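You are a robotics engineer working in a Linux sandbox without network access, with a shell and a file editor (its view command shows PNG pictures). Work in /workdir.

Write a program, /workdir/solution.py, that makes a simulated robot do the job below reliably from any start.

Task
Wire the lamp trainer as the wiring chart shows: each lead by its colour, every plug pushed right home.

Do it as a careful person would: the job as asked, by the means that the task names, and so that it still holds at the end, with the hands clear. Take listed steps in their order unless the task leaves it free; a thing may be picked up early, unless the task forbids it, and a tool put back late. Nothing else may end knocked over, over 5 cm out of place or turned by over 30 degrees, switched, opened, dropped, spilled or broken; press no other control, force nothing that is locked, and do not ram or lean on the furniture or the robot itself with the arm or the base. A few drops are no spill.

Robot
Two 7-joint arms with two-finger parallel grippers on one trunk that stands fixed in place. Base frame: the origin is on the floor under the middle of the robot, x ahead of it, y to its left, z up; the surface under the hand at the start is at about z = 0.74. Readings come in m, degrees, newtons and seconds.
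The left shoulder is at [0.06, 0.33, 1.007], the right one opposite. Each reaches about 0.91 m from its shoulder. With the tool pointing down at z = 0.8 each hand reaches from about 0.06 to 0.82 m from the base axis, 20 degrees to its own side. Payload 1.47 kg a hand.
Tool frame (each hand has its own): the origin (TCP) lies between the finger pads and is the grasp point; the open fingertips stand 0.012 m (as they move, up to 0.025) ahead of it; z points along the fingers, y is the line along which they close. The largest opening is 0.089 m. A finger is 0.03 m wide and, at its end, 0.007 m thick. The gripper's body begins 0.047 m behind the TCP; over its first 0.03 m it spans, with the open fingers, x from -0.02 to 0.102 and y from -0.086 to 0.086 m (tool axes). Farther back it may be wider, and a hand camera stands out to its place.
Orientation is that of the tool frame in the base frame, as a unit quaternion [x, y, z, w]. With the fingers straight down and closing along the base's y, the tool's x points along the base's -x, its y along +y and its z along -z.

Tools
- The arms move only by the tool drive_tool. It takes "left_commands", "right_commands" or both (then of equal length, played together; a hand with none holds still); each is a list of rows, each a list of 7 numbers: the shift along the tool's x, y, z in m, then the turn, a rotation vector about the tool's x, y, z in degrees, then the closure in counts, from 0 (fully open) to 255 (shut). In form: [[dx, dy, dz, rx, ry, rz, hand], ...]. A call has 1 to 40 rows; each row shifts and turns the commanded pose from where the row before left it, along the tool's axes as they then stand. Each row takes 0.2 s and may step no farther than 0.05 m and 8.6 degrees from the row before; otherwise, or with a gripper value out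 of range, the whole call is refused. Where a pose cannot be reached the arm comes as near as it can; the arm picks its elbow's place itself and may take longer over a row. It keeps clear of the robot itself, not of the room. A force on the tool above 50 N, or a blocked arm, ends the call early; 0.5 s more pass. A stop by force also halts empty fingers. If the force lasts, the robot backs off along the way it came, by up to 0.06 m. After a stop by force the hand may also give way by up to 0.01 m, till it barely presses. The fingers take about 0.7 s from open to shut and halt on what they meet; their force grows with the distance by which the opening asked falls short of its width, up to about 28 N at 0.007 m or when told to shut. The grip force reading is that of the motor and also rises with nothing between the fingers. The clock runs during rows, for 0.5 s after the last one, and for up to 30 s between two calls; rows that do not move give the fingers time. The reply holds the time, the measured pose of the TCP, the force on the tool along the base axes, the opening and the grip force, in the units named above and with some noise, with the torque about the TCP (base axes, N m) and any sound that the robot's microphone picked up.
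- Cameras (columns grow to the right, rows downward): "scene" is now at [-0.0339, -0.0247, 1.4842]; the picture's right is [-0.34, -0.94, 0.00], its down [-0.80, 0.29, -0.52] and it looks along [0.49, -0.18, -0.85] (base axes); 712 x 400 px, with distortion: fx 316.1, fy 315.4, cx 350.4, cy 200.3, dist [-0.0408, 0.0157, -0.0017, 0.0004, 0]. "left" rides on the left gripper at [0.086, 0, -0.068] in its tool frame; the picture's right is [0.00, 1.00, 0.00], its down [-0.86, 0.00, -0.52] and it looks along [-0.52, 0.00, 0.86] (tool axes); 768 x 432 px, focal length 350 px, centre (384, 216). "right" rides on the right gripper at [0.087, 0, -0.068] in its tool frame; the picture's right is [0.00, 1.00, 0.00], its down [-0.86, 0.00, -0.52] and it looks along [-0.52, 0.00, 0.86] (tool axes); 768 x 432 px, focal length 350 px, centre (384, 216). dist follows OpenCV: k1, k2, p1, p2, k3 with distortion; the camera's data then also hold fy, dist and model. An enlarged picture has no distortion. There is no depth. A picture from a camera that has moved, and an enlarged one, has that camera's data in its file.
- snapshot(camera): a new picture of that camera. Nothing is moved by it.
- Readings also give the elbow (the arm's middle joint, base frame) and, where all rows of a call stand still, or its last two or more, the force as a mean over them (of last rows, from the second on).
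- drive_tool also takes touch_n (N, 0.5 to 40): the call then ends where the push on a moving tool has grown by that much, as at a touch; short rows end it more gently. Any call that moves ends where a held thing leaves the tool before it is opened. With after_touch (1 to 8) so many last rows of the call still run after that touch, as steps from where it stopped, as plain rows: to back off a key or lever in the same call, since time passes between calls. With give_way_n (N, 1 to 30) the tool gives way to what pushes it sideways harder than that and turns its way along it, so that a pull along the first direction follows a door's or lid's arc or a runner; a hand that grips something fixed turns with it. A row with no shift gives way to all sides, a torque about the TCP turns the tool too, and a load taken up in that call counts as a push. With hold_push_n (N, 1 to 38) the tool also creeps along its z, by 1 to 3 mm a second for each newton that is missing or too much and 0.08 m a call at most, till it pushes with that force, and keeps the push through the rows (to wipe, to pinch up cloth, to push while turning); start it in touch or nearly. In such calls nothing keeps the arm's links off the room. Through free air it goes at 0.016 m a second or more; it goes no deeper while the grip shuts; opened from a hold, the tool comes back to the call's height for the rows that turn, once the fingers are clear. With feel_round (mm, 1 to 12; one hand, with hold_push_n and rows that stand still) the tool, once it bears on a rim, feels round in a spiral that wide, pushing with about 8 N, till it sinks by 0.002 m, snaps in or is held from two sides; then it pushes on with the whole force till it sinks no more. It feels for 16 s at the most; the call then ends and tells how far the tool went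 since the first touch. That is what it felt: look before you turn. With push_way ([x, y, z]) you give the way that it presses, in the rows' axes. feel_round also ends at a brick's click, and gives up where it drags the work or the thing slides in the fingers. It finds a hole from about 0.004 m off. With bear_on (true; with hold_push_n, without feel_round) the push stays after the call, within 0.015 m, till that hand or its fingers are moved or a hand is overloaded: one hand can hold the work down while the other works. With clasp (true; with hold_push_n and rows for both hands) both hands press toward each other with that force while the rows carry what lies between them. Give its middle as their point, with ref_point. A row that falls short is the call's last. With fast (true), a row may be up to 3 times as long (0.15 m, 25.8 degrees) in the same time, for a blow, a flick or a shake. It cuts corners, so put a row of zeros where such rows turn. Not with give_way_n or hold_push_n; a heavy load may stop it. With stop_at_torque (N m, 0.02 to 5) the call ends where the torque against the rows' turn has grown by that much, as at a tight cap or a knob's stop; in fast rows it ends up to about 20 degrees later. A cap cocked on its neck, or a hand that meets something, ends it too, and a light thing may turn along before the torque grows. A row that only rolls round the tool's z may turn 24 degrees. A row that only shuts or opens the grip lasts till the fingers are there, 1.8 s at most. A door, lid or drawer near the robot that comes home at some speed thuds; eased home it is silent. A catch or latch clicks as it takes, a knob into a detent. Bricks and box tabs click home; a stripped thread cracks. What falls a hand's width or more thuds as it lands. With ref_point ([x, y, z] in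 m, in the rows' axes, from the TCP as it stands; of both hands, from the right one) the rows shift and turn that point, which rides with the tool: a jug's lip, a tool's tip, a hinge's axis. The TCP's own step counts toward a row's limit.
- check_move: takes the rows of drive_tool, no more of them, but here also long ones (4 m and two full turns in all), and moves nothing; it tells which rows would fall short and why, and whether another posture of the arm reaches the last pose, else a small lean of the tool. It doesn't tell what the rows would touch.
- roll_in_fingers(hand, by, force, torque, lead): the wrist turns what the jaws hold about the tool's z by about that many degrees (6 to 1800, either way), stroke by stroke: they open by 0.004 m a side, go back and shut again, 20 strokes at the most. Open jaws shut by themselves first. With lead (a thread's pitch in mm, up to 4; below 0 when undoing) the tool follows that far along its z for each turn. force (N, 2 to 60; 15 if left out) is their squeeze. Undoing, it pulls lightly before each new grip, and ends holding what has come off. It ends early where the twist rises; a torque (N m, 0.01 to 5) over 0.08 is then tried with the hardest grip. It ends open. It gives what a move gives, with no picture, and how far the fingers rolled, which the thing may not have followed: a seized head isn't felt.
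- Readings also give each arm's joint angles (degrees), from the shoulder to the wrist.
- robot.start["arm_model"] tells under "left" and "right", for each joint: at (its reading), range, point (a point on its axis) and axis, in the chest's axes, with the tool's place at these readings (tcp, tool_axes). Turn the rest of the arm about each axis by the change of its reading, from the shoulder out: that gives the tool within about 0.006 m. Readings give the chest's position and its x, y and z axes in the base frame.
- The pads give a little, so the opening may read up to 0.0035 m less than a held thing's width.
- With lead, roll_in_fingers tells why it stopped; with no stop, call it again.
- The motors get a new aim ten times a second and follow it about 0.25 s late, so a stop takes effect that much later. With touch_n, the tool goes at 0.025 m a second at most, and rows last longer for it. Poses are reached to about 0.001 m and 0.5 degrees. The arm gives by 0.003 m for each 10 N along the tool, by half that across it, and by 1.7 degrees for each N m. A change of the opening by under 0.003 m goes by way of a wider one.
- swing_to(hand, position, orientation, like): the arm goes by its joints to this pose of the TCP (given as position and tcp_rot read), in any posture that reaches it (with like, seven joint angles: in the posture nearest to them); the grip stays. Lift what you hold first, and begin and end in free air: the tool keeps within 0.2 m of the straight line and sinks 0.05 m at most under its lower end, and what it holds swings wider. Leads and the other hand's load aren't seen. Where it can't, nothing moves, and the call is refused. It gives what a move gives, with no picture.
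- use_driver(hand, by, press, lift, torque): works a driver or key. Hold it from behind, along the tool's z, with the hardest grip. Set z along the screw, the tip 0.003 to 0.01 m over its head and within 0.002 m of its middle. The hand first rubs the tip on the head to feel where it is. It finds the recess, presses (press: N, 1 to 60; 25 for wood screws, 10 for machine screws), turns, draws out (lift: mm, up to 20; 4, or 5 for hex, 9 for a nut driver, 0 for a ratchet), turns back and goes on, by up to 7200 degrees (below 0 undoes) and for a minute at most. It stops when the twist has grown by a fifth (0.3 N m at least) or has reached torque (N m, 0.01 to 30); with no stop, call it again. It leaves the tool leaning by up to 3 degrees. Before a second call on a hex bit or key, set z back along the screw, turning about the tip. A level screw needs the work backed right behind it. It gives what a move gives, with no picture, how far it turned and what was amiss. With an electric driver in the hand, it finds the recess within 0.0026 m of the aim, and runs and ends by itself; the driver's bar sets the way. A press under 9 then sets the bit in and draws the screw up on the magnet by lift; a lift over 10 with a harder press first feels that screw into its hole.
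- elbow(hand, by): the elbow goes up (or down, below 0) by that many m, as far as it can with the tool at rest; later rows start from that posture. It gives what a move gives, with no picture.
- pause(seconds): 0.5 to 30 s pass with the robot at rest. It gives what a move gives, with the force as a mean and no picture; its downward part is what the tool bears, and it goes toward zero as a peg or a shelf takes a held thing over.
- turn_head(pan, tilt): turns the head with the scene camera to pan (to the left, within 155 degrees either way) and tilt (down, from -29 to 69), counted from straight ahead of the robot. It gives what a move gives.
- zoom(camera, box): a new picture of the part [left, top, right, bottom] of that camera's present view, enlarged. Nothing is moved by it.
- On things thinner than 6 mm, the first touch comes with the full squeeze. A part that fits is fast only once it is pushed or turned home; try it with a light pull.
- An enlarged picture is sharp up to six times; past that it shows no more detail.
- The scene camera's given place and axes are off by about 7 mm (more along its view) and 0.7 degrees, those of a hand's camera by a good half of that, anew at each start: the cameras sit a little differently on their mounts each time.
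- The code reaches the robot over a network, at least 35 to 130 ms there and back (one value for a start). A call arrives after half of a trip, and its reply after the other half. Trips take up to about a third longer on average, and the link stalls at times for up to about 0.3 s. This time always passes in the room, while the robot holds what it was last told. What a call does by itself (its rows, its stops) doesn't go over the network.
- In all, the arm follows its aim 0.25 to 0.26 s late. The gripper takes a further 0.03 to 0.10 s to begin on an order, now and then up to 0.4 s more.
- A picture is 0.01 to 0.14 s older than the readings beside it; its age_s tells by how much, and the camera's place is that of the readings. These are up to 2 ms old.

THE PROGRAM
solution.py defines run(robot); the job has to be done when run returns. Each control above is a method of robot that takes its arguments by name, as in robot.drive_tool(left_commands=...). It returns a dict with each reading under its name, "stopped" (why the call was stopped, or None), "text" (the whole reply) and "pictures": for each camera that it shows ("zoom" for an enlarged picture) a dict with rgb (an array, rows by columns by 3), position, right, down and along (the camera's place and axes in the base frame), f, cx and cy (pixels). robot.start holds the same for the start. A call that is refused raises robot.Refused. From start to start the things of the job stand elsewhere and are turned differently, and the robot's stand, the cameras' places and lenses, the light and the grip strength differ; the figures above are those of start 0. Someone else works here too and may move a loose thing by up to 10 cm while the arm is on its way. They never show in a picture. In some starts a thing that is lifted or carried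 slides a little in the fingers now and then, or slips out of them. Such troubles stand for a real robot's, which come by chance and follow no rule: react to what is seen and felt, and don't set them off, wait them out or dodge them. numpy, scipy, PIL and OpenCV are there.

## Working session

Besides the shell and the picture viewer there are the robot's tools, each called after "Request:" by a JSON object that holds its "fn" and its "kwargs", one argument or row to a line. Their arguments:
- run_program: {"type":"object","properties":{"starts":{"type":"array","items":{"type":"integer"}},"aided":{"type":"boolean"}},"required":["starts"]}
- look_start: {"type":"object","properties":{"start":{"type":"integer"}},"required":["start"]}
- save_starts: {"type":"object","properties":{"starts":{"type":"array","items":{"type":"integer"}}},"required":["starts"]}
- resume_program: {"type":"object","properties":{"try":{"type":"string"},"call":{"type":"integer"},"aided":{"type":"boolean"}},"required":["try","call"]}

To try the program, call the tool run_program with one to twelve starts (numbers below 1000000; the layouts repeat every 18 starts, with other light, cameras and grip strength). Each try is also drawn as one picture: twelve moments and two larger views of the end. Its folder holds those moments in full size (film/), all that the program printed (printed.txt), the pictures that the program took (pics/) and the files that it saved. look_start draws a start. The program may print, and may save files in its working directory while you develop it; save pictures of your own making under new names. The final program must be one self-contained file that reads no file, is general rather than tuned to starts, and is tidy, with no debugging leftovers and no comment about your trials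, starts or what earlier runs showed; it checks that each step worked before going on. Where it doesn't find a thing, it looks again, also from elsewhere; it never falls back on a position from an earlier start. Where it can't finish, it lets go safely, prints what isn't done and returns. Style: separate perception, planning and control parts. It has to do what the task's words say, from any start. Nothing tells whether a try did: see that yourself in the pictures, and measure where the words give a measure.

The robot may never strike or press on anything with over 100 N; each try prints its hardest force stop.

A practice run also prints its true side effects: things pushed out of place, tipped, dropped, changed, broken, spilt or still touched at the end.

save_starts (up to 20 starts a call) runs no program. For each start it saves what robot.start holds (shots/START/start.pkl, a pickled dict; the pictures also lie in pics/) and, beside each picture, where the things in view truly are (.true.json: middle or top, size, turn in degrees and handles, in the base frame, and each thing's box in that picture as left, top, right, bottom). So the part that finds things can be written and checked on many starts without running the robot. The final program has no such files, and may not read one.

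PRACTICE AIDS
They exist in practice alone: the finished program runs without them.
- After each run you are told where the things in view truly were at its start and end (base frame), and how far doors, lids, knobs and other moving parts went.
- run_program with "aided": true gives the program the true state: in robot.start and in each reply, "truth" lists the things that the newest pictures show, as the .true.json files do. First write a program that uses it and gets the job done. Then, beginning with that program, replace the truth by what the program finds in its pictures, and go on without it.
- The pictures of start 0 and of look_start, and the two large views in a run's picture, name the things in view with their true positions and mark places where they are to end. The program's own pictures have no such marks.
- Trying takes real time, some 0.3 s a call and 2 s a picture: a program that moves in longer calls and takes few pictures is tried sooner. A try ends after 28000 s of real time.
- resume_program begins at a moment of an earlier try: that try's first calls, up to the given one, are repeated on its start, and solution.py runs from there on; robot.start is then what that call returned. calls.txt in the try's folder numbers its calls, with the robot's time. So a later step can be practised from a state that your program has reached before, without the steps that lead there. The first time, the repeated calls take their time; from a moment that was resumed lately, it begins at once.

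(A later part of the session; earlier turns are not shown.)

Request:
{"fn": "run_program", "kwargs": {
  "starts": [3,4,5,9,12,14,15,16],
  "aided": true
}}

```text
start 3: the program ran to its end; ended at 44 s after 40 calls; force stops 0; side effects: none; picture: runs/008_start3/film.png
truly, at the start (base frame, m): red patch lead middle [0.397, -0.038, 0.742]; red test plug middle [0.379, 0.187, 0.746], turned 175.0 degrees; red test plug middle [0.434, -0.263, 0.746], turned -163.0 degrees; yellow patch lead middle [0.402, -0.006, 0.743]; yellow test plug middle [0.407, 0.226, 0.746], turned -2.0 degrees; yellow test plug middle [0.391, -0.237, 0.746], turned 172.0 degrees; black patch lead middle [0.276, 0.077, 0.742]; black test plug middle [0.297, 0.308, 0.746], turned -24.0 degrees; black test plug middle [0.256, -0.154, 0.746], turned 28.0 degrees; blue patch lead middle [0.428, 0.076, 0.743]; blue test plug middle [0.441, 0.308, 0.746], turned -62.0 degrees; blue test plug middle [0.41, -0.155, 0.746], turned -93.0 degrees; green patch lead middle [0.324, 0.031, 0.742]; green test plug middle [0.332, 0.263, 0.746], turned -97.0 degrees; green test plug middle [0.314, -0.201, 0.746], turned 144.0 degrees; lamp trainer middle [0.574, 0.023, 0.807], turned -102.0 degrees
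truly, at the end (base frame, m): red patch lead middle [0.397, -0.038, 0.742]; red test plug middle [0.379, 0.187, 0.746], turned 175.0 degrees; red test plug middle [0.434, -0.263, 0.746], turned -163.0 degrees; yellow patch lead middle [0.402, -0.006, 0.743]; yellow test plug middle [0.407, 0.226, 0.746], turned -2.0 degrees; yellow test plug middle [0.391, -0.237, 0.746], turned 172.0 degrees; black patch lead middle [0.276, 0.077, 0.742]; black test plug middle [0.297, 0.308, 0.746], turned -24.0 degrees; black test plug middle [0.256, -0.154, 0.746], turned 28.0 degrees; blue patch lead middle [0.428, 0.076, 0.743]; blue test plug middle [0.441, 0.308, 0.746], turned -62.0 degrees; blue test plug middle [0.41, -0.155, 0.746], turned -93.0 degrees; green patch lead middle [0.324, 0.031, 0.742]; green test plug middle [0.332, 0.263, 0.746], turned -97.0 degrees; green test plug middle [0.314, -0.201, 0.746], turned 144.0 degrees; plug-in lamp middle [0.56, -0.491, 0.773], turned 90.0 degrees
1.5 -0.8  0.4] [-0.22  0.25  0.08] F [1.1, -0.6, -0.2] w 0.0256 J [53.4, 8.5, -22.8, 136.4, -0.7, 24.5, -160.1] t 14.2
check [0.297 0.308 0.746] every row is in reach
go left [0.456  0.0945 0.9   ] err [ 0.6  1.7 -0.2] [-0.02 -0.23  0.  ] F [-1.6, -0.4, 0.0] w 0.0256 J [54.4, -4.0, -22.6, 136.5, -9.0, 36.1, -153.6] t 15.5
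go left [0.297 0.308 0.9  ] err [-3.4 -2.   1.3] [-0.16  0.32  0.32] F [-0.3, 0.1, 0.4] w 0.0256 J [22.9, -48.5, -17.1, 165.2, -14.1, 63.0, -71.8] t 18.9
go left [0.2736 0.306  0.9   ] err [ 0.6  0.5 -0.2] [ 0.08 -0.08 -0.16] F [-0.4, 0.3, -0.5] w 0.0256 J [22.0, -54.4, -15.9, 168.2, -14.0, 66.0, -71.4] t 20.0
go left [0.441 0.308 0.9  ] err [2.5 1.  0.4] [0.32 0.16 0.16] F [-0.4, -0.2, -0.1] w 0.0256 J [29.4, -12.3, -25.6, 140.4, -7.2, 51.2, -80.9] t 21.6
go left [0.33 0.36 1.05] err [-1.   0.9 -1. ] [ 0.01 -0.36 -0.27] F [0.3, 0.2, 0.2] w 0.0256 J [31.3, -47.9, -25.1, 138.0, -18.4, 86.8, -125.5] t 23.6
go right [0.3662 0.0672 0.885 ] err [-2.5 -0.3 -0.2] [0.08 0.13 0.02] F [-0.9, 0.4, -1.0] w 0.0255 J [65.0, 7.7, -4.7, 125.5, -34.1, 44.1, -83.3] t 27.0
go right [0.4463 0.1049 0.865 ] err [ 0.9 -1.1  1. ] [-0.02 -0.14  0.32] F [-0.2, -1.0, 0.0] w 0.0255 J [57.4, 28.5, -7.7, 95.7, -5.1, 57.7, -75.0] t 29.1
go right [0.4398 0.0693 0.885 ] err [-1.  -0.6 -0.6] [ 0.   -0.26 -0.36] F [0.0, -0.2, 0.2] w 0.0255 J [35.7, 13.8, 6.5, 118.2, 24.5, 38.6, -135.4] t 30.9
go right [0.4246 0.0241 0.855 ] err [1.5 0.4 0.6] [-0.08  0.11  0.03] F [0.9, -0.4, 0.0] w 0.0255 J [50.0, 13.6, 0.8, 121.7, -30.5, 44.1, -127.3] t 33.8
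go right [ 0.4537 -0.0025  0.83  ] err [-1.7  1.2 -2. ] [-0.1   0.35  0.09] F [-0.9, 0.0, 0.7] w 0.0255 J [43.8, 15.4, -1.2, 124.3, -16.5, 34.6, -112.3] t 35.4
go right [ 0.432  -0.0013  0.9   ] err [ 0.  -0.5  0.3] [ 0.09 -0.12  0.13] F [-1.3, -0.4, 0.0] w 0.0255 J [44.0, 5.4, 0.8, 124.1, -14.3, 44.9, -113.7] t 36.7
go right [ 0.434 -0.263  0.9  ] err [-0.8 -0.4  0.8] [-0.08 -0.24  0.16] F [-0.8, 0.3, -0.1] w 0.0255 J [29.0, -13.0, -18.4, 141.6, -5.4, 50.7, -75.6] t 39.4
go right [ 0.4132 -0.2634  0.9   ] err [-0.5 -0.2  1.1] [0.08 0.08 0.  ] F [-0.1, -0.1, -0.3] w 0.0255 J [28.5, -17.3, -17.4, 145.5, -6.7, 51.1, -74.1] t 40.4
go right [ 0.314 -0.201  0.9  ] err [ 1.7  2.9 -0.4] [-0.08  0.08 -0.49] F [0.6, -0.5, 0.4] w 0.0255 J [33.3, -32.2, -5.9, 157.7, -4.0, 54.6, -59.0] t 42.4
go right [ 0.33 -0.36  1.05] err [ 0.9  0.  -0.4] [-0.04 -0.11  0.12] F [0.0, 0.4, -0.3] w 0.0255 J [36.5, -49.0, -28.0, 137.3, -20.8, 88.1, -122.3] t 44.4

start 4: the program ran to its end; ended at 45 s after 40 calls; force stops 0; side effects: none; picture: runs/008_start4/film.png
truly, at the start (base frame, m): red patch lead middle [0.358, -0.037, 0.742]; red test plug middle [0.414, 0.187, 0.746], turned -33.0 degrees; red test plug middle [0.295, -0.26, 0.746], turned 170.0 degrees; yellow patch lead middle [0.27, 0.072, 0.742]; yellow test plug middle [0.266, 0.304, 0.746], turned -31.0 degrees; yellow test plug middle [0.275, -0.16, 0.746], turned 86.0 degrees; black patch lead middle [0.213, 0.067, 0.742]; black test plug middle [0.207, 0.299, 0.746], turned -18.0 degrees; black test plug middle [0.22, -0.165, 0.746], turned 34.0 degrees; blue patch lead middle [0.438, 0.085, 0.742]; blue test plug middle [0.447, 0.317, 0.746], turned -45.0 degrees; blue test plug middle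 [0.429, -0.147, 0.746], turned 21.0 degrees; green patch lead middle [0.332, 0.001, 0.743]; green test plug middle [0.312, 0.232, 0.746], turned -172.0 degrees; green test plug middle [0.352, -0.228, 0.746], turned -112.0 degrees; lamp trainer middle [0.551, 0.086, 0.807], turned -85.0 degrees
truly, at the end (base frame, m): red patch lead middle [0.358, -0.037, 0.742]; red test plug middle [0.414, 0.187, 0.746], turned -33.0 degrees; red test plug middle [0.295, -0.26, 0.746], turned 170.0 degrees; yellow patch lead middle [0.27, 0.072, 0.742]; yellow test plug middle [0.266, 0.304, 0.746], turned -31.0 degrees; yellow test plug middle [0.275, -0.16, 0.746], turned 86.0 degrees; black patch lead middle [0.213, 0.067, 0.742]; black test plug middle [0.207, 0.299, 0.746], turned -18.0 degrees; black test plug middle [0.22, -0.165, 0.746], turned 34.0 degrees; blue patch lead middle [0.438, 0.085, 0.742]; blue test plug middle [0.447, 0.317, 0.746], turned -45.0 degrees; blue test plug middle [0.429, -0.147, 0.746], turned 21.0 degrees; green patch lead middle [0.332, 0.001, 0.743]; green test plug middle [0.312, 0.232, 0.746], turned -172.0 degrees; green test plug middle [0.352, -0.228, 0.746], turned -112.0 degrees; plug-in lamp middle [0.51, -0.491, 0.773], turned 90.0 degrees
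0.207 0.299 0.746] left hand would fall short: row 3 (row 3: the arm would meet the robot's body; short by 0.018 m and 0.0 degrees; another posture of the arm reaches the last pose)
go left [0.4167 0.1253 0.9   ] err [-0.7  1.4 -0.1] [-0.1  -0.12 -0.13] F [-0.1, -0.3, -0.1] w 0.0256 J [69.9, -15.1, -37.1, 144.0, -25.4, 41.2, -123.9] t 14.8
go left [0.207 0.299 0.9  ] err [-1.8 -3.8  1. ] [ 0.16 -0.    0.4 ] F [0.8, -1.4, 1.2] w 0.0256 J [31.7, -80.7, -16.6, 175.6, -16.5, 85.0, -59.1] t 17.6
go left [0.1852 0.2952 0.9   ] err [1.1 0.2 0.5] [-0.08  0.08 -0.24] F [-0.4, -0.2, -0.3] w 0.0256 J [53.6, -96.2, -29.7, 175.4, -30.0, 100.3, -38.5] t 19.1
go left [0.447 0.317 0.9  ] err [1.2 3.7 0.1] [0.24 0.41 0.16] F [1.0, -1.1, 0.7] w 0.0256 J [87.1, -52.4, -73.9, 135.2, -52.3, 74.4, -47.5] t 20.9
go left [0.33 0.36 1.05] err [ 1.4 -1.  -2.3] [-0.38 -0.63 -0.23] F [0.1, 0.4, 0.1] w 0.0256 J [74.4, -72.4, -40.8, 134.4, -41.0, 107.0, -95.3] t 22.8
go right [0.3394 0.0675 0.885 ] err [-1.7 -4.5  0.1] [-0.04  0.02 -0.07] F [0.3, -0.2, 0.1] w 0.0255 J [43.8, 1.6, 16.8, 134.4, -38.1, 35.5, -94.6] t 26.1
go right [0.4049 0.127  0.865 ] err [-0.4  0.6 -3.1] [-0.2   0.12 -0.03] F [-0.6, 0.2, 0.6] w 0.0255 J [42.7, 26.9, 15.2, 99.8, -18.0, 55.9, -78.2] t 28.1
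go right [0.4091 0.091  0.885 ] err [-1.7  1.4 -0.8] [ 0.19 -0.16  0.11] F [0.7, -0.8, -0.4] w 0.0255 J [14.0, 18.1, 32.8, 115.2, 14.1, 42.9, -141.8] t 30.6
go right [0.4078 0.0434 0.855 ] err [-0.4  1.1 -0.4] [0.02 0.06 0.14] F [-0.1, -0.4, 1.1] w 0.0255 J [29.0, 12.6, 24.0, 125.5, -39.0, 39.0, -135.1] t 32.8
go right [0.4434 0.0264 0.83  ] err [ 1.7 -0.7  0.8] [-0.16  0.05 -0.18] F [-0.4, 0.3, -0.1] w 0.0255 J [23.6, 17.2, 21.4, 123.2, -25.3, 33.8, -120.9] t 34.7
go right [0.4251 0.0257 0.9   ] err [-1.5  0.1  1.7] [ 0.12 -0.11  0.01] F [0.8, -0.2, -0.7] w 0.0255 J [21.9, 6.8, 25.6, 123.6, -16.4, 42.5, -126.4] t 35.9
go right [ 0.295 -0.26   0.9  ] err [ 0.5 -0.5  0. ] [ 0.08  0.24 -0.08] F [0.5, 0.0, 0.1] w 0.0255 J [6.9, -44.0, 9.6, 164.1, 7.7, 59.9, -80.0] t 39.7
go right [ 0.2755 -0.2605  0.9   ] err [ 1.4  0.2 -0.8] [-0.08 -0.08  0.  ] F [0.1, 0.6, 0.5] w 0.0255 J [8.2, -49.5, 9.7, 166.9, 8.3, 62.5, -79.2] t 40.7
go right [ 0.352 -0.228  0.9  ] err [-0.6 -1.8  2. ] [ 0.   -0.16 -0.16] F [-0.1, 0.5, -0.4] w 0.0255 J [6.6, -28.2, 12.2, 154.2, 7.0, 53.6, -76.7] t 42.5
go right [ 0.33 -0.36  1.05] err [2.5 3.5 0. ] [0.   0.   0.23] F [0.2, 0.1, -0.1] w 0.0255 J [11.7, -42.0, -11.9, 137.9, -8.0, 83.5, -136.6] t 45.1

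start 5: the program ran to its end; ended at 36 s after 40 calls; force stops 0; side effects: none; picture: runs/008_start5/film.png
truly, at the start (base frame, m): red patch lead middle [0.361, 0.019, 0.742]; red test plug middle [0.36, 0.251, 0.746], turned 5.0 degrees; red test plug middle [0.364, -0.213, 0.746], turned -170.0 degrees; yellow patch lead middle [0.26, 0.132, 0.742]; yellow test plug middle [0.261, 0.364, 0.746], turned -32.0 degrees; yellow test plug middle [0.26, -0.1, 0.746], turned 85.0 degrees; black patch lead middle [0.208, 0.069, 0.742]; black test plug middle [0.208, 0.3, 0.746], turned -19.0 degrees; black test plug middle [0.209, -0.164, 0.746], turned 33.0 degrees; blue patch lead middle [0.386, 0.138, 0.742]; blue test plug middle [0.376, 0.369, 0.746], turned -46.0 degrees; blue test plug middle [0.437, -0.086, 0.746], turned 58.0 degrees; green patch lead middle [0.323, 0.113, 0.742]; green test plug middle [0.329, 0.345, 0.746], turned -96.0 degrees; green test plug middle [0.316, -0.118, 0.746], turned 144.0 degrees; lamp trainer middle [0.521, 0.083, 0.807], turned -81.0 degrees
truly, at the end (base frame, m): red patch lead middle [0.361, 0.019, 0.742]; red test plug middle [0.36, 0.251, 0.746], turned 5.0 degrees; red test plug middle [0.364, -0.213, 0.746], turned -170.0 degrees; yellow patch lead middle [0.26, 0.132, 0.742]; yellow test plug middle [0.26, -0.1, 0.746], turned 85.0 degrees; black patch lead middle [0.208, 0.069, 0.742]; black test plug middle [0.209, -0.164, 0.746], turned 33.0 degrees; blue patch lead middle [0.386, 0.138, 0.742]; blue test plug middle [0.376, 0.369, 0.746], turned -46.0 degrees; blue test plug middle [0.437, -0.086, 0.746], turned 58.0 degrees; green patch lead middle [0.323, 0.113, 0.742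]; green test plug middle [0.329, 0.345, 0.746], turned -96.0 degrees; green test plug middle [0.316, -0.118, 0.746], turned 144.0 degrees; plug-in lamp middle [0.51, -0.441, 0.773], turned 90.0 degrees; plug-in diode middle [0.51, -0.509, 0.769], turned 90.0 degrees; plug-in link middle [0.565, -0.441, 0.769], turned 90.0 degrees
 2, 3 (row 1: joint 7 at its end (1 is at the shoulder); short by 0.127 m and 37.0 degrees; another posture of the arm reaches the last pose)
go left [0.3805 0.1158 0.9   ] err [2.2 0.4 1.3] [-0.2  -0.24 -0.14] F [0.0, 0.4, -0.6] w 0.0255 J [-51.8, -86.3, 69.5, 141.1, 72.6, 87.6, 173.8] t 11.7
go left [0.208 0.3   0.9  ] err [ 167.7 -177.3    0.3] [  9.75  -7.99 -77.71] F [0.4, 0.4, 0.3] w 0.0255 J [-53.0, -91.5, 67.9, 142.2, 74.3, 92.9, 175.1] t 12.4
go left [0.3557 0.1227 0.9   ] err [20.1 -0.3  0.3] [-0.01  0.11  0.  ] F [0.4, 1.1, 0.5] w 0.0255 J [-53.1, -91.4, 68.0, 142.1, 74.2, 92.9, 175.1] t 13.4
go left [0.376 0.369 0.9  ] err [-2.000e-01 -2.465e+02  3.000e-01] [  9.66  -7.9  -77.71] F [0.3, -0.9, 0.6] w 0.0255 J [-53.1, -91.4, 68.0, 142.1, 74.2, 92.9, 175.1] t 14.2
go left [0.33 0.36 1.05] err [-3.3  2.9 -1. ] [-0.31 -0.48  0.13] F [0.3, 0.5, 0.1] w 0.0255 J [-84.2, -69.8, 39.8, 134.9, 39.1, 105.4, 164.0] t 16.3
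go right [0.3112 0.0498 0.885 ] err [ 3.2 -3.1 -2.1] [-0.42  0.18 -0.28] F [0.3, -0.8, 0.3] w 0.0258 J [10.7, -5.2, 50.6, 141.0, -31.7, 31.1, -101.2] t 18.9
go right [0.3724 0.1137 0.865 ] err [-1.3 -0.6  0.6] [ 0.3  -0.42  0.2 ] F [-0.4, 0.9, 0.4] w 0.0258 J [16.4, 27.3, 46.9, 108.0, -33.7, 57.2, -69.4] t 20.7
go right [0.3791 0.0781 0.885 ] err [-1.   0.9  0.6] [ 0.26 -0.06 -0.15] F [0.2, -0.3, -0.1] w 0.0258 J [-21.3, 30.7, 72.0, 121.0, -14.0, 42.6, -124.3] t 22.4
go right [0.3812 0.0305 0.855 ] err [ 1.6 -1.4  0.4] [-0.38 -0.   -0.09] F [-0.6, 0.6, 0.5] w 0.0258 J [-8.1, 14.6, 63.0, 130.8, -49.8, 42.2, -130.3] t 24.6
go right [0.4178 0.016  0.83  ] err [-0.8 -0.7  0.6] [0.29 0.28 0.14] F [-0.4, 0.5, 0.1] w 0.0258 J [-9.8, 21.2, 56.4, 128.2, -42.3, 36.9, -112.1] t 27.0
go right [0.397  0.0153 0.9   ] err [ 1.4  0.9 -1.7] [ 0.13 -0.1  -0.1 ] F [0.3, -0.7, 0.3] w 0.0258 J [-26.5, 7.1, 75.3, 129.4, -21.6, 41.2, -125.4] t 28.1
go right [ 0.364 -0.213  0.9  ] err [-1.8 -1.5  1.5] [-0.08 -0.24  0.16] F [-0.9, 0.6, -0.4] w 0.0258 J [-28.4, -35.2, 47.3, 150.3, 29.5, 58.7, -93.4] t 31.1
go right [ 0.3422 -0.2145  0.9   ] err [-0.5  1.  -0.9] [-0.08 -0.08  0.16] F [0.5, 0.3, -0.2] w 0.0258 J [-24.6, -39.4, 45.5, 153.5, 31.1, 60.2, -93.4] t 31.9
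go right [ 0.316 -0.118  0.9  ] err [2.1 0.7 0.7] [-0.16  0.32 -0.16] F [-0.1, 0.3, 0.1] w 0.0258 J [-21.0, -38.7, 56.7, 147.2, 36.2, 62.3, -80.0] t 33.9
go right [ 0.33 -0.36  1.05] err [ 0.6 -0.1  2.2] [-0.18  0.19 -0.13] F [0.5, -0.5, 0.9] w 0.0258 J [-18.5, -41.5, 8.5, 137.7, 5.5, 83.7, -152.6] t 35.9

start 9: the program ran to its end; ended at 45 s after 40 calls; force stops 0; side effects: none; picture: runs/008_start9/film.png
truly, at the start (base frame, m): red patch lead middle [0.563, -0.105, 0.742]; red test plug middle [0.539, 0.126, 0.746], turned -21.0 degrees; red test plug middle [0.588, -0.335, 0.746], turned 164.0 degrees; yellow patch lead middle [0.368, -0.037, 0.742]; yellow test plug middle [0.373, 0.195, 0.746], turned -33.0 degrees; yellow test plug middle [0.363, -0.269, 0.746], turned 84.0 degrees; black patch lead middle [0.324, -0.068, 0.742]; black test plug middle [0.328, 0.164, 0.746], turned -20.0 degrees; black test plug middle [0.32, -0.3, 0.746], turned 32.0 degrees; blue patch lead middle [0.5, -0.048, 0.742]; blue test plug middle [0.498, 0.184, 0.746], turned -42.0 degrees; blue test plug middle [0.501, -0.28, 0.746], turned 23.0 degrees; green patch lead middle [0.442, -0.059, 0.742]; green test plug middle [0.421, 0.172, 0.746], turned -89.0 degrees; green test plug middle [0.463, -0.29, 0.746], turned 151.0 degrees; lamp trainer middle [0.634, -0.022, 0.807], turned -87.0 degrees
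truly, at the end (base frame, m): red patch lead middle [0.563, -0.105, 0.742]; red test plug middle [0.539, 0.126, 0.746], turned -21.0 degrees; red test plug middle [0.588, -0.335, 0.746], turned 164.0 degrees; yellow patch lead middle [0.368, -0.037, 0.742]; yellow test plug middle [0.373, 0.195, 0.746], turned -33.0 degrees; yellow test plug middle [0.363, -0.269, 0.746], turned 84.0 degrees; black patch lead middle [0.324, -0.068, 0.742]; black test plug middle [0.328, 0.164, 0.746], turned -20.0 degrees; black test plug middle [0.32, -0.3, 0.746], turned 32.0 degrees; blue patch lead middle [0.5, -0.048, 0.742]; blue test plug middle [0.498, 0.184, 0.746], turned -42.0 degrees; blue test plug middle [0.501, -0.28, 0.746], turned 23.0 degrees; green patch lead middle [0.442, -0.059, 0.742]; green test plug middle [0.421, 0.172, 0.746], turned -89.0 degrees; green test plug middle [0.463, -0.29, 0.746], turned 151.0 degrees
.5] [-0.11  0.17  0.22] F [-0.1, -1.0, -0.5] w 0.0255 J [39.0, 20.4, -3.3, 117.5, -11.3, 33.4, -131.8] t 15.9
check [0.328 0.164 0.746] every row is in reach
go left [0.4976 0.0211 0.9   ] err [-0.5 -0.3  0.9] [ 0.02 -0.11 -0.11] F [0.0, 0.8, 1.1] w 0.0255 J [39.3, 10.6, -1.7, 118.0, -10.9, 42.7, -131.8] t 17.5
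go left [0.328 0.164 0.9  ] err [0.1 0.1 1.5] [-0.08 -0.24  0.16] F [-0.3, 0.1, 0.0] w 0.0255 J [35.4, -26.0, -3.6, 153.2, -2.0, 52.6, -56.5] t 20.4
go left [0.3081 0.1641 0.9   ] err [-0.1 -0.2 -0.7] [ 0.08  0.24 -0.16] F [0.0, -1.0, -1.0] w 0.0255 J [36.1, -29.6, -2.3, 156.1, -1.4, 53.5, -55.0] t 21.4
go left [0.498 0.184 0.9  ] err [-2.6  2.9  0.5] [0.   0.16 0.  ] F [0.3, 0.8, 0.1] w 0.0255 J [30.1, 2.6, -12.1, 125.4, 0.8, 52.2, -72.4] t 23.6
go left [0.33 0.36 1.05] err [ 5.3 -1.6  1.7] [ 0.15 -0.07  0.24] F [0.0, -0.5, 0.4] w 0.0255 J [25.8, -44.2, -21.4, 136.9, -15.0, 85.4, -128.5] t 26.4
go right [ 0.4219 -0.0331  0.885 ] err [-0.9  2.1  0.6] [-0.18  0.29 -0.1 ] F [0.2, -0.5, 0.0] w 0.0253 J [78.0, -3.1, -35.0, 140.4, -39.2, 28.4, -107.5] t 28.6
go right [0.4894 0.0241 0.865 ] err [-1.   0.   0.6] [ 0.11 -0.01  0.32] F [-0.9, 0.3, 0.5] w 0.0253 J [70.3, 24.6, -31.5, 107.0, 6.4, 50.0, -105.9] t 30.6
go right [ 0.4924 -0.012   0.885 ] err [ 0.3 -1.6 -1.1] [ 0.02 -0.06  0.04] F [0.1, -0.3, 0.2] w 0.0253 J [46.6, 17.4, -19.0, 111.7, 32.6, 54.3, -166.1] t 32.6
go right [ 0.4894 -0.0596  0.855 ] err [ 0.3  1.  -0.3] [ 0.27  0.06 -0.02] F [-0.6, 0.1, -0.4] w 0.0253 J [65.0, 10.3, -29.6, 131.3, -22.8, 27.0, -159.3] t 34.9
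go right [ 0.5244 -0.0778  0.83  ] err [0.9 0.5 0.1] [ 0.03 -0.06 -0.  ] F [-0.2, -0.6, -0.6] w 0.0253 J [54.1, 17.7, -24.5, 124.6, 3.1, 28.5, -154.2] t 36.5
go right [ 0.5053 -0.0773  0.9   ] err [-2.4 -3.  -2. ] [-0.12 -0.23  0.1 ] F [0.5, 0.6, -0.5] w 0.0253 J [57.1, 5.9, -26.3, 126.1, -5.2, 37.9, -148.1] t 37.7
go right [ 0.588 -0.335  0.9  ] err [0.3 0.5 1.4] [-0.08  0.24 -0.16] F [0.9, -0.3, -0.1] w 0.0253 J [41.3, 20.8, -46.3, 108.7, 17.4, 58.1, -102.4] t 40.9
go right [ 0.5683 -0.3345  0.9   ] err [-0.1  0.1  0.3] [ 0.   -0.    0.08] F [0.2, 0.5, 0.5] w 0.0253 J [43.7, 16.3, -47.4, 113.9, 14.3, 55.9, -100.7] t 42.1
go right [ 0.463 -0.29   0.9  ] err [ 2.4  2.  -1. ] [-0.08 -0.08 -0.16] F [-0.5, -0.2, 0.0] w 0.0253 J [52.0, -9.6, -45.1, 136.2, -9.0, 50.9, -76.9] t 43.4
go right [ 0.33 -0.36  1.05] err [-1.4 -0.5  0.1] [ 0.42 -0.52  0.12] F [-0.8, 0.5, -0.6] w 0.0253 J [46.5, -54.5, -33.2, 137.0, -26.2, 91.7, -115.4] t 45.4

start 12: the program ran to its end; ended at 40 s after 40 calls; force stops 0; side effects: none; picture: runs/008_start12/film.png
truly, at the start (base frame, m): red patch lead middle [0.522, -0.005, 0.742]; red test plug middle [0.565, 0.22, 0.746], turned -150.0 degrees; red test plug middle [0.512, -0.236, 0.746], turned 144.0 degrees; yellow patch lead middle [0.368, 0.066, 0.742]; yellow test plug middle [0.368, 0.298, 0.746], turned -16.0 degrees; yellow test plug middle [0.368, -0.166, 0.746], turned 86.0 degrees; black patch lead middle [0.342, -0.016, 0.743]; black test plug middle [0.401, 0.204, 0.746], turned 56.0 degrees; black test plug middle [0.32, -0.247, 0.746], turned -5.0 degrees; blue patch lead middle [0.51, 0.105, 0.742]; blue test plug middle [0.524, 0.337, 0.746], turned 49.0 degrees; blue test plug middle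 [0.501, -0.126, 0.746], turned -9.0 degrees; green patch lead middle [0.456, 0.015, 0.742]; green test plug middle [0.455, 0.247, 0.746], turned -94.0 degrees; green test plug middle [0.457, -0.217, 0.746], turned 146.0 degrees; lamp trainer middle [0.632, 0.077, 0.807], turned -95.0 degrees
truly, at the end (base frame, m): red patch lead middle [0.522, -0.005, 0.742]; red test plug middle [0.565, 0.22, 0.746], turned -150.0 degrees; red test plug middle [0.512, -0.236, 0.746], turned 144.0 degrees; yellow patch lead middle [0.368, 0.066, 0.742]; yellow test plug middle [0.368, 0.298, 0.746], turned -16.0 degrees; yellow test plug middle [0.368, -0.166, 0.746], turned 86.0 degrees; black patch lead middle [0.342, -0.016, 0.743]; black test plug middle [0.401, 0.204, 0.746], turned 56.0 degrees; black test plug middle [0.32, -0.247, 0.746], turned -5.0 degrees; blue patch lead middle [0.51, 0.105, 0.742]; blue test plug middle [0.524, 0.337, 0.746], turned 49.0 degrees; blue test plug middle [0.501, -0.126, 0.746], turned -9.0 degrees; green patch lead middle [0.456, 0.015, 0.742]; green test plug middle [0.455, 0.247, 0.746], turned -94.0 degrees; green test plug middle [0.457, -0.217, 0.746], turned 146.0 degrees; plug-in lamp middle [0.61, -0.491, 0.773], turned 90.0 degrees
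eft [0.5244 0.1366 0.83  ] err [ 0.  -2.  -0.2] [-0.06 -0.18  0.04] F [0.3, -0.7, -0.5] w 0.0257 J [44.0, 12.7, -20.1, 131.0, 0.6, 25.6, -160.6] t 12.2
check [0.401 0.204 0.746] every row is in reach
go left [0.5044 0.1346 0.9   ] err [ 0.3  0.3 -0.1] [0. 0. 0.] F [-0.9, 0.0, -0.4] w 0.0257 J [45.6, 0.8, -20.7, 131.4, -6.2, 36.5, -155.4] t 13.4
go left [0.401 0.204 0.9  ] err [0.3 3.6 0. ] [0.   0.   0.16] F [-0.4, 0.2, -0.4] w 0.0257 J [39.2, -16.3, -19.1, 144.6, -6.7, 51.1, -64.7] t 16.4
go left [0.3813 0.2076 0.9   ] err [ 0.  -1.7  0.4] [ 0.   -0.16 -0.16] F [-0.8, 0.1, 0.2] w 0.0257 J [39.1, -20.2, -17.6, 147.9, -7.6, 51.6, -62.7] t 17.2
go left [0.524 0.337 0.9  ] err [ 1.  -1.3  1.2] [-0.08  0.41  0.  ] F [-0.7, -0.3, 0.6] w 0.0257 J [31.1, 4.5, -32.3, 123.7, 3.2, 53.0, -93.1] t 18.7
go left [0.33 0.36 1.05] err [ 2.3  0.9 -3.7] [-0.1  -0.4   0.13] F [0.0, -0.5, 0.9] w 0.0257 J [31.3, -47.3, -25.4, 138.2, -18.5, 85.9, -125.2] t 20.5
go right [0.4204 0.0955 0.885 ] err [ 5.9 -5.5 -5.6] [-0.2   0.03 -0.45] F [0.3, -0.2, -0.6] w 0.0256 J [45.3, 15.9, 10.3, 116.5, -38.5, 41.6, -91.9] t 24.0
go right [0.4952 0.1427 0.865 ] err [-2.   1.6  2.9] [-0.08  0.23  0.23] F [0.7, 0.1, -0.5] w 0.0256 J [43.3, 40.5, 9.9, 76.2, -15.7, 65.6, -77.5] t 26.0
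go right [0.4932 0.1066 0.885 ] err [-2.1  3.6 -0.5] [ 0.2  -0.32 -0.31] F [-0.6, -0.5, -0.8] w 0.0256 J [16.3, 29.2, 28.4, 99.8, 7.0, 44.7, -130.6] t 28.4
go right [0.4836 0.0599 0.855 ] err [-0.2 -1.  -0.3] [-0.06  0.17  0.3 ] F [0.0, -1.3, 0.0] w 0.0256 J [32.3, 23.8, 17.5, 108.8, -37.6, 46.2, -133.4] t 30.4
go right [0.5157 0.037  0.83  ] err [ 0.7 -0.2 -0. ] [ 0.04 -0.06  0.17] F [-0.5, 0.0, -0.3] w 0.0256 J [26.6, 27.2, 15.8, 107.7, -24.6, 40.0, -116.7] t 32.0
go right [0.4964 0.0368 0.9   ] err [0.1 1.9 0.5] [ 0.1  -0.    0.13] F [0.5, 0.0, 0.2] w 0.0256 J [25.5, 18.5, 19.1, 108.0, -20.1, 48.0, -119.3] t 33.8
go right [ 0.512 -0.236  0.9  ] err [-1.  -2.8 -1.4] [ 0.08  0.24 -0.32] F [-0.6, -0.3, -0.2] w 0.0256 J [8.4, 3.0, 3.0, 125.2, 0.0, 52.0, -78.2] t 36.5
go right [ 0.491  -0.2388  0.9   ] err [0.5 0.9 0.4] [-0.08 -0.08  0.  ] F [0.0, 0.2, -0.4] w 0.0256 J [8.7, -0.5, 3.3, 129.2, 0.0, 51.5, -77.8] t 37.3
go right [ 0.457 -0.217  0.9  ] err [-0.8  0.   0.5] [-0.16 -0.   -0.16] F [-0.7, 0.0, -0.6] w 0.0256 J [10.6, -6.0, 5.3, 135.2, 0.6, 50.8, -74.3] t 38.1
go right [ 0.33 -0.36  1.05] err [1.1 0.1 0.6] [ 0.03 -0.25  0.27] F [0.0, -0.1, 0.4] w 0.0256 J [13.8, -42.9, -13.9, 138.1, -9.4, 83.7, -135.8] t 39.9

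start 14: the program ran to its end; ended at 39 s after 40 calls; force stops 0; side effects: none; picture: runs/008_start14/film.png
truly, at the start (base frame, m): red patch lead middle [0.312, -0.023, 0.744]; red test plug middle [0.324, 0.207, 0.746], turned -25.0 degrees; red test plug middle [0.321, -0.255, 0.746], turned 167.0 degrees; yellow patch lead middle [0.31, -0.025, 0.743]; yellow test plug middle [0.277, 0.203, 0.746], turned -175.0 degrees; yellow test plug middle [0.352, -0.252, 0.746], turned -172.0 degrees; black patch lead middle [0.23, 0.04, 0.742]; black test plug middle [0.208, 0.271, 0.746], turned -14.0 degrees; black test plug middle [0.253, -0.191, 0.746], turned 38.0 degrees; blue patch lead middle [0.358, 0.088, 0.746]; blue test plug middle [0.348, 0.32, 0.746], turned 179.0 degrees; blue test plug middle [0.382, -0.142, 0.746], turned -173.0 degrees; green patch lead middle [0.35, 0.088, 0.742]; green test plug middle [0.399, 0.314, 0.746], turned -64.0 degrees; green test plug middle [0.297, -0.138, 0.746], turned 119.0 degrees; lamp trainer middle [0.536, 0.089, 0.807], turned -83.0 degrees
truly, at the end (base frame, m): red patch lead middle [0.312, -0.023, 0.744]; red test plug middle [0.324, 0.207, 0.746], turned -25.0 degrees; red test plug middle [0.321, -0.255, 0.746], turned 167.0 degrees; yellow patch lead middle [0.31, -0.025, 0.743]; yellow test plug middle [0.277, 0.203, 0.746], turned -175.0 degrees; yellow test plug middle [0.352, -0.252, 0.746], turned -172.0 degrees; black patch lead middle [0.23, 0.04, 0.742]; black test plug middle [0.208, 0.271, 0.746], turned -14.0 degrees; black test plug middle [0.253, -0.191, 0.746], turned 38.0 degrees; blue patch lead middle [0.358, 0.088, 0.746]; blue test plug middle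 [0.348, 0.32, 0.746], turned 179.0 degrees; blue test plug middle [0.382, -0.142, 0.746], turned -173.0 degrees; green patch lead middle [0.35, 0.088, 0.742]; green test plug middle [0.399, 0.314, 0.746], turned -64.0 degrees; green test plug middle [0.297, -0.138, 0.746], turned 119.0 degrees; plug-in lamp middle [0.51, -0.491, 0.773], turned 90.0 degrees
] err [-0.3 -0.4 -0.5] [-0.3   0.02  0.23] F [0.2, 0.1, 0.4] w 0.0256 J [44.2, -1.8, -12.9, 147.6, -17.6, 25.6, -126.2] t 12.9
check [0.208 0.271 0.746] every row is in reach
go left [0.398  0.1245 0.9   ] err [-1.7 -0.1 -0.6] [-0.1  -0.01 -0.13] F [-1.8, -0.3, -0.4] w 0.0256 J [49.9, -15.6, -15.4, 147.1, -18.5, 40.1, -124.8] t 14.0
go left [0.208 0.271 0.9  ] err [3.  1.4 1. ] [ 0.08 -0.08  0.08] F [-0.6, -0.1, 0.2] w 0.0256 J [26.5, -73.6, -5.3, 175.0, -5.3, 78.5, -63.9] t 16.6
go left [0.191  0.2724 0.9   ] err [0.4 1.  1. ] [ 0.    0.   -0.24] F [-0.9, -0.1, -0.3] w 0.0256 J [27.5, -81.4, -3.7, 176.8, -3.8, 84.5, -62.9] t 17.5
go left [0.348 0.32  0.9  ] err [ 0.3 -1.4 -0.8] [ 0.08  0.24 -0.08] F [0.3, 0.2, -0.5] w 0.0256 J [23.1, -33.8, -20.6, 157.3, -13.8, 55.8, -76.5] t 19.0
go left [0.33 0.36 1.05] err [-1.5  0.7  1.8] [ 0.16 -0.43  0.24] F [-0.6, -0.9, -1.3] w 0.0256 J [32.8, -48.3, -25.6, 137.5, -19.1, 87.6, -124.0] t 20.9
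go right [0.3252 0.0631 0.885 ] err [ 0.3  2.5 -2.7] [-0.34 -0.14 -0.14] F [-0.1, 0.4, 0.5] w 0.0267 J [40.9, 1.2, 21.1, 135.4, -38.5, 35.1, -94.5] t 23.5
go right [0.3885 0.1249 0.865 ] err [0.7 0.7 1.1] [ 0.26 -0.21  0.19] F [0.5, -0.8, 0.3] w 0.0267 J [40.2, 24.6, 19.0, 103.2, -19.5, 54.8, -78.0] t 25.3
go right [0.3941 0.0891 0.885 ] err [ 0.  -0.7  0.8] [ 0.1   0.13 -0.09] F [0.7, -0.4, 0.4] w 0.0267 J [11.6, 16.6, 35.7, 117.2, 14.3, 43.3, -142.9] t 27.1
go right [0.3944 0.0414 0.855 ] err [ 0.7  0.3 -0.8] [-0.43 -0.04  0.17] F [0.5, 1.0, 0.1] w 0.0267 J [26.2, 11.1, 27.6, 127.8, -39.7, 38.4, -135.6] t 29.2
go right [0.4305 0.0257 0.83  ] err [-1.4 -0.9 -0.5] [ 0.2   0.17 -0.18] F [0.1, -0.7, 0.8] w 0.0267 J [20.9, 15.7, 24.8, 126.2, -26.0, 32.5, -121.2] t 30.9
go right [0.4091 0.0248 0.9   ] err [-0.8  0.  -1.1] [ 0.01 -0.23 -0.  ] F [0.0, -1.6, -0.8] w 0.0267 J [19.1, 4.8, 29.2, 126.6, -15.6, 41.0, -127.6] t 32.0
go right [ 0.321 -0.255  0.9  ] err [ 1.4 -1.2  0. ] [-0.16 -0.    0.16] F [0.3, -0.3, -0.4] w 0.0267 J [3.3, -36.9, 12.4, 160.1, 8.8, 56.5, -81.7] t 35.0
go right [ 0.3024 -0.2562  0.9   ] err [ 0.7 -0.2 -0.3] [ 0.16 -0.16  0.  ] F [-0.3, 0.9, 0.3] w 0.0267 J [4.7, -42.1, 12.3, 163.0, 9.6, 58.7, -81.2] t 35.8
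go right [ 0.297 -0.138  0.9  ] err [-0.6  0.   2.5] [-0.16 -0.    0.16] F [0.5, -0.5, -0.3] w 0.0267 J [11.2, -31.6, 27.3, 154.1, 16.7, 55.9, -64.7] t 37.0
go right [ 0.33 -0.36  1.05] err [ 2.   1.2 -3.3] [0.33 0.24 0.01] F [0.6, 0.5, 0.1] w 0.0267 J [9.7, -41.7, -11.3, 138.3, -7.2, 83.2, -137.9] t 38.8

start 15: the program ran to its end; ended at 45 s after 40 calls; force stops 0; side effects: none; picture: runs/008_start15/film.png
truly, at the start (base frame, m): red patch lead middle [0.525, -0.084, 0.742]; red test plug middle [0.5, 0.146, 0.746], turned -21.0 degrees; red test plug middle [0.549, -0.315, 0.746], turned 164.0 degrees; yellow patch lead middle [0.37, 0.055, 0.742]; yellow test plug middle [0.369, 0.287, 0.746], turned -32.0 degrees; yellow test plug middle [0.371, -0.177, 0.746], turned 86.0 degrees; black patch lead middle [0.312, -0.037, 0.742]; black test plug middle [0.305, 0.195, 0.746], turned -18.0 degrees; black test plug middle [0.32, -0.269, 0.746], turned 35.0 degrees; blue patch lead middle [0.471, -0.011, 0.742]; blue test plug middle [0.491, 0.22, 0.746], turned -48.0 degrees; blue test plug middle [0.452, -0.242, 0.746], turned 18.0 degrees; green patch lead middle [0.413, 0.043, 0.742]; green test plug middle [0.406, 0.275, 0.746], turned -93.0 degrees; green test plug middle [0.419, -0.189, 0.746], turned 147.0 degrees; lamp trainer middle [0.627, 0.016, 0.807], turned -97.0 degrees
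truly, at the end (base frame, m): red patch lead middle [0.525, -0.084, 0.742]; red test plug middle [0.5, 0.146, 0.746], turned -21.0 degrees; red test plug middle [0.549, -0.315, 0.746], turned 164.0 degrees; yellow patch lead middle [0.37, 0.055, 0.742]; yellow test plug middle [0.369, 0.287, 0.746], turned -32.0 degrees; yellow test plug middle [0.371, -0.177, 0.746], turned 86.0 degrees; black patch lead middle [0.312, -0.037, 0.742]; black test plug middle [0.305, 0.195, 0.746], turned -18.0 degrees; black test plug middle [0.32, -0.269, 0.746], turned 35.0 degrees; blue patch lead middle [0.471, -0.011, 0.742]; blue test plug middle [0.491, 0.22, 0.746], turned -48.0 degrees; blue test plug middle [0.452, -0.242, 0.746], turned 18.0 degrees; green patch lead middle [0.413, 0.043, 0.742]; green test plug middle [0.406, 0.275, 0.746], turned -93.0 degrees; green test plug middle [0.419, -0.189, 0.746], turned 147.0 degrees; plug-in lamp middle [0.61, -0.541, 0.773], turned 90.0 degrees
rr [ 0.5 -0.   1.4] [ 0.06  0.04 -0.14] F [-0.2, 0.9, -0.4] w 0.0259 J [39.9, 15.6, -10.5, 125.6, -4.2, 28.1, -153.5] t 14.2
check [0.305 0.195 0.746] every row is in reach
go left [0.502  0.0793 0.9   ] err [-1.2 -0.8  0.4] [ 0.11 -0.12  0.01] F [0.2, -0.3, -0.5] w 0.0259 J [40.9, 4.9, -9.9, 126.2, -6.8, 38.2, -151.1] t 16.1
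go left [0.305 0.195 0.9  ] err [ 2.8  0.2 -1.5] [-0.16 -0.16 -0.16] F [-0.7, 0.6, 0.2] w 0.0259 J [34.2, -33.9, -5.7, 159.1, -3.9, 54.5, -58.5] t 19.1
go left [0.2878 0.1952 0.9   ] err [-0.9  0.1  0.5] [ 0.   -0.   -0.24] F [0.0, -0.2, -0.4] w 0.0259 J [34.9, -38.9, -4.3, 161.7, -3.2, 56.9, -57.0] t 20.1
go left [0.491 0.22  0.9  ] err [-2.5  2.9  0.1] [-0.16  0.    0.16] F [-0.7, -0.4, -0.4] w 0.0259 J [30.1, -0.6, -16.1, 129.3, 0.1, 51.2, -75.9] t 22.4
go left [0.33 0.36 1.05] err [ 2.7  0.6 -1.7] [0.24 0.33 0.24] F [-0.5, -0.6, 0.1] w 0.0259 J [28.3, -45.3, -23.4, 137.3, -16.6, 86.1, -127.0] t 24.9
go right [0.4162 0.0419 0.885 ] err [ 1.   0.1 -1.5] [0.33 0.11 0.26] F [-0.3, -0.5, -0.3] w 0.0263 J [64.8, 8.1, -13.1, 126.7, -33.3, 36.6, -95.5] t 28.3
go right [0.4926 0.0865 0.865 ] err [-2.  -0.9  1.3] [0.12 0.08 0.24] F [0.1, 0.1, -0.5] w 0.0263 J [57.8, 31.3, -13.9, 92.2, -0.9, 57.6, -86.8] t 30.9
go right [0.4893 0.0504 0.885 ] err [-0.1 -0.2  0.7] [-0.27 -0.26 -0.39] F [0.7, 0.9, -0.3] w 0.0263 J [34.9, 19.4, 1.3, 109.0, 25.2, 45.9, -145.0] t 32.6
go right [0.4781 0.0041 0.855 ] err [ 1.4 -0.4 -1.4] [-0.08  0.31  0.11] F [-0.7, -0.4, 0.1] w 0.0263 J [53.4, 16.3, -10.0, 119.8, -26.6, 38.3, -141.0] t 34.8
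go right [ 0.5093 -0.0199  0.83  ] err [-1.1  0.1 -0.2] [0.15 0.03 0.1 ] F [0.3, -0.8, -0.4] w 0.0263 J [46.0, 19.8, -9.6, 118.8, -9.1, 33.3, -128.7] t 36.6
go right [ 0.4882 -0.0198  0.9   ] err [ 0.5 -1.7  0.4] [ 0.09 -0.12  0.13] F [0.5, 0.2, -0.4] w 0.0263 J [46.7, 9.8, -8.7, 119.3, -10.2, 42.8, -127.9] t 37.7
go right [ 0.549 -0.315  0.9  ] err [-0.9  0.8  0.5] [-0.32 -0.   -0.4 ] F [-0.3, 1.4, -0.5] w 0.0263 J [31.3, 9.0, -30.4, 119.0, 5.3, 53.4, -91.5] t 40.5
go right [ 0.5281 -0.3142  0.9   ] err [-1.   1.1  0.3] [-0.    0.    0.08] F [0.6, -0.2, -1.0] w 0.0263 J [32.0, 4.7, -30.4, 123.7, 2.6, 52.3, -89.5] t 41.5
go right [ 0.419 -0.189  0.9  ] err [-3.2 -0.1  0.2] [ 0.08 -0.24 -0.32] F [-0.1, -0.7, 1.0] w 0.0263 J [40.1, -12.3, -18.1, 141.1, -5.0, 50.5, -64.2] t 43.0
go right [ 0.33 -0.36  1.05] err [ 4.4 -0.8  1.6] [0.29 0.14 0.27] F [0.1, -0.5, 0.2] w 0.0263 J [38.2, -48.5, -29.3, 136.2, -21.2, 88.6, -122.0] t 44.8

start 16: the program ran to its end; ended at 42 s after 40 calls; force stops 0; side effects: none; picture: runs/008_start16/film.png
truly, at the start (base frame, m): red patch lead middle [0.325, -0.053, 0.742]; red test plug middle [0.332, 0.177, 0.746], turned 1.0 degrees; red test plug middle [0.349, -0.282, 0.746], turned -175.0 degrees; yellow patch lead middle [0.331, -0.124, 0.743]; yellow test plug middle [0.347, 0.106, 0.746], turned -7.0 degrees; yellow test plug middle [0.317, -0.352, 0.746], turned -175.0 degrees; black patch lead middle [0.211, -0.089, 0.742]; black test plug middle [0.212, 0.143, 0.746], turned -20.0 degrees; black test plug middle [0.211, -0.321, 0.746], turned 33.0 degrees; blue patch lead middle [0.363, -0.006, 0.742]; blue test plug middle [0.362, 0.226, 0.746], turned -29.0 degrees; blue test plug middle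 [0.364, -0.238, 0.746], turned 42.0 degrees; green patch lead middle [0.279, -0.121, 0.742]; green test plug middle [0.287, 0.111, 0.746], turned -96.0 degrees; green test plug middle [0.271, -0.353, 0.746], turned 144.0 degrees; lamp trainer middle [0.477, -0.054, 0.807], turned -93.0 degrees
truly, at the end (base frame, m): red patch lead middle [0.325, -0.053, 0.742]; red test plug middle [0.332, 0.177, 0.746], turned 1.0 degrees; red test plug middle [0.349, -0.282, 0.746], turned -175.0 degrees; yellow patch lead middle [0.331, -0.124, 0.743]; yellow test plug middle [0.347, 0.106, 0.746], turned -7.0 degrees; yellow test plug middle [0.317, -0.352, 0.746], turned -175.0 degrees; black patch lead middle [0.211, -0.089, 0.742]; black test plug middle [0.212, 0.143, 0.746], turned -20.0 degrees; black test plug middle [0.211, -0.321, 0.746], turned 33.0 degrees; blue patch lead middle [0.363, -0.006, 0.742]; blue test plug middle [0.362, 0.226, 0.746], turned -29.0 degrees; blue test plug middle [0.364, -0.238, 0.746], turned 42.0 degrees; green patch lead middle [0.279, -0.121, 0.742]; green test plug middle [0.287, 0.111, 0.746], turned -96.0 degrees; green test plug middle [0.271, -0.353, 0.746], turned 144.0 degrees; lamp trainer middle [0.477, -0.054, 0.807], turned -93.0 degrees
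29  0.09] F [-0.1, -0.2, 0.2] w 0.0256 J [23.7, 5.3, 24.9, 139.1, -21.6, 29.4, -116.3] t 14.6
check [0.212 0.143 0.746] every row is in reach
go left [0.3475 0.0021 0.9   ] err [ 0.8  0.9 -0.1] [ 0.12 -0.12 -0.1 ] F [-0.6, 0.6, 0.6] w 0.0256 J [24.9, -7.1, 26.7, 138.3, -8.5, 40.3, -125.3] t 16.4
go left [0.212 0.143 0.9  ] err [-0.6 -0.6 -0.2] [-0.   -0.16  0.  ] F [-0.9, -0.5, 0.5] w 0.0256 J [25.3, -49.1, 25.7, 164.3, 21.4, 63.5, -57.2] t 19.4
go left [0.1914 0.1424 0.9   ] err [ 0.7 -0.5  0.1] [ 0.16  0.16 -0.16] F [0.3, -0.8, 0.1] w 0.0256 J [28.2, -53.1, 26.5, 165.7, 22.9, 66.1, -55.0] t 20.4
go left [0.362 0.226 0.9  ] err [-0.2  0.   1.6] [-0.   -0.16  0.16] F [-0.3, 0.0, 1.2] w 0.0256 J [6.8, -25.6, 12.1, 152.4, 6.5, 52.7, -76.1] t 22.5
go left [0.33 0.36 1.05] err [-0.3  0.4 -2.1] [-0.04  0.11  0.24] F [0.7, 0.3, 0.5] w 0.0256 J [10.2, -42.3, -11.6, 138.4, -7.8, 83.5, -137.2] t 25.0
go right [ 0.2649 -0.0429  0.885 ] err [ 0.4 -1.7 -0.2] [-0.5  -0.06 -0.04] F [-0.8, 0.2, -0.1] w 0.0258 J [70.6, -21.1, -5.9, 155.8, -39.2, 42.8, -83.3] t 27.2
go right [0.338  0.0069 0.865 ] err [1.1 1.1 0.9] [ 0.2   0.27 -0.31] F [-0.5, 0.7, -0.3] w 0.0258 J [66.0, 2.9, -12.6, 131.6, -9.6, 46.8, -76.6] t 29.0
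go right [ 0.3372 -0.0293  0.885 ] err [-0.9  0.8 -0.5] [ 0.15 -0.39  0.25] F [-0.3, 0.3, -0.8] w 0.0258 J [65.3, -10.4, -24.6, 145.4, 23.8, 37.5, -146.4] t 30.7
go right [ 0.3293 -0.0763  0.855 ] err [ 0.3 -0.1  0.6] [-0.04 -0.   -0.02] F [-0.9, -0.5, 0.7] w 0.0258 J [61.3, -12.4, -10.8, 152.6, -37.5, 37.3, -128.6] t 32.7
go right [ 0.3621 -0.098   0.83  ] err [-0.5 -1.  -0.5] [-0.14  0.06 -0.01] F [-0.1, 0.2, -0.9] w 0.0258 J [56.3, -7.5, -17.4, 153.2, -23.1, 26.9, -118.1] t 34.1
go right [ 0.3416 -0.099   0.9   ] err [-0.4  0.9  0.4] [ 0.22 -0.12  0.02] F [-0.4, 0.1, -0.2] w 0.0258 J [57.5, -21.5, -14.2, 151.6, -20.8, 42.6, -118.6] t 35.2
go right [ 0.349 -0.282  0.9  ] err [ 0.3 -0.7 -0.6] [ 0.08  0.41 -0.  ] F [-0.4, 0.2, -0.7] w 0.0258 J [29.2, -32.3, -19.7, 156.4, -12.6, 55.4, -70.4] t 38.0
go right [ 0.3293 -0.2827  0.9   ] err [ 0.3 -1.  -0.4] [-0.24 -0.08  0.16] F [0.8, -0.3, 0.0] w 0.0258 J [29.5, -37.5, -19.5, 159.6, -14.1, 57.4, -68.7] t 38.8
go right [ 0.271 -0.353  0.9  ] err [-1.1  1.9 -0.4] [ 0.   -0.32 -0.32] F [-0.2, 0.3, 0.4] w 0.0258 J [17.6, -58.9, -23.4, 168.8, -21.3, 68.9, -76.8] t 39.8
go right [ 0.33 -0.36  1.05] err [ 1.3 -0.5  0.1] [0.4  0.1  0.38] F [-0.1, 0.2, 0.0] w 0.0258 J [38.8, -49.6, -29.5, 136.8, -21.7, 88.9, -121.4] t 41.6
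```

```bash
cd /workdir; ls runs
```

```text
002_start1
003_start2
004_start2
005_start2
006_start2
007_start2
008_start12
008_start14
008_start15
008_start16
008_start3
008_start4
008_start5
008_start9
```

```bash
cd /workdir; cat > dev/util.py <<'EOF'
import pickle,glob,cv2,numpy as np
np.set_printoptions(suppress=True,linewidth=200,precision=4)
def load(d): return pickle.load(open(d+'/log.pkl','rb'))
def grid(ims,out='tmp/a.png',cols=3,w=512,labels=None,h=None):
    h=h or w*9//16; o=[]
    for i,im in enumerate(ims):
        if im.ndim==2: im=np.dstack([im]*3)
        im=cv2.resize(np.clip(im,0,255).astype(np.uint8),(w,h),interpolation=cv2.INTER_AREA)[...,::-1].copy()
        if labels: cv2.putText(im,str(labels[i]),(4,14),0,0.5,(255,0,255),1,cv2.LINE_AA)
        o.append(im)
    while len(o)%cols: o.append(np.zeros_like(o[0]))
    cv2.imwrite(out,np.vstack([np.hstack(o[i:i+cols]) for i in range(0,len(o),cols)]))
EOF
cd /workdir; PYTHONPATH=dev python3 -c "
from util import *
D=sorted(glob.glob('runs/008_*')); L=[load(d) for d in D]
grid([l[i]['pic']['rgb'] for l in L[:6] for i in (0,1,2)],'tmp/a.png',labels=[d for d in D for i in range(3)])
grid([l[i]['pic']['rgb'] for l in L[:5] for i in (8,9,15)],'tmp/b.png',labels=[d for d in D for i in range(3)])
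for s in range(18):
    d=pickle.load(open(f'shots/{s}/start.pkl','rb')); print(s,d['left_joint angles'],d['right_joint angles'])
"; grep -A12 "turn\|^clock" runs/008_start3/printed.txt | head -30 | tail -8
```

```text
left_width: 0.0256
left_grip_force: 0.0
left_joint angles: [44.0, -52.3, -32.1, 136.9, -24.8, 90.8, -117.4]
left_elbow: [-0.0718, 0.4907, 1.2208]
right_position: [0.3301, -0.3587, 1.0503]
right_tcp_rot: [0.343, 0.939, 0.0, -0.001]
right_force: [-0.7, -0.5, -1.0]
right_wrist_torque: [0.03, 0.01, 0.01]Traceback (most recent call last):
  File "<string>", line 2, in <module>
    from util import *
  File "/workdir/dev/util.py", line 1, in <module>
    import pickle,glob,cv2,numpy as np
ModuleNotFoundError: No module named 'cv2'
```

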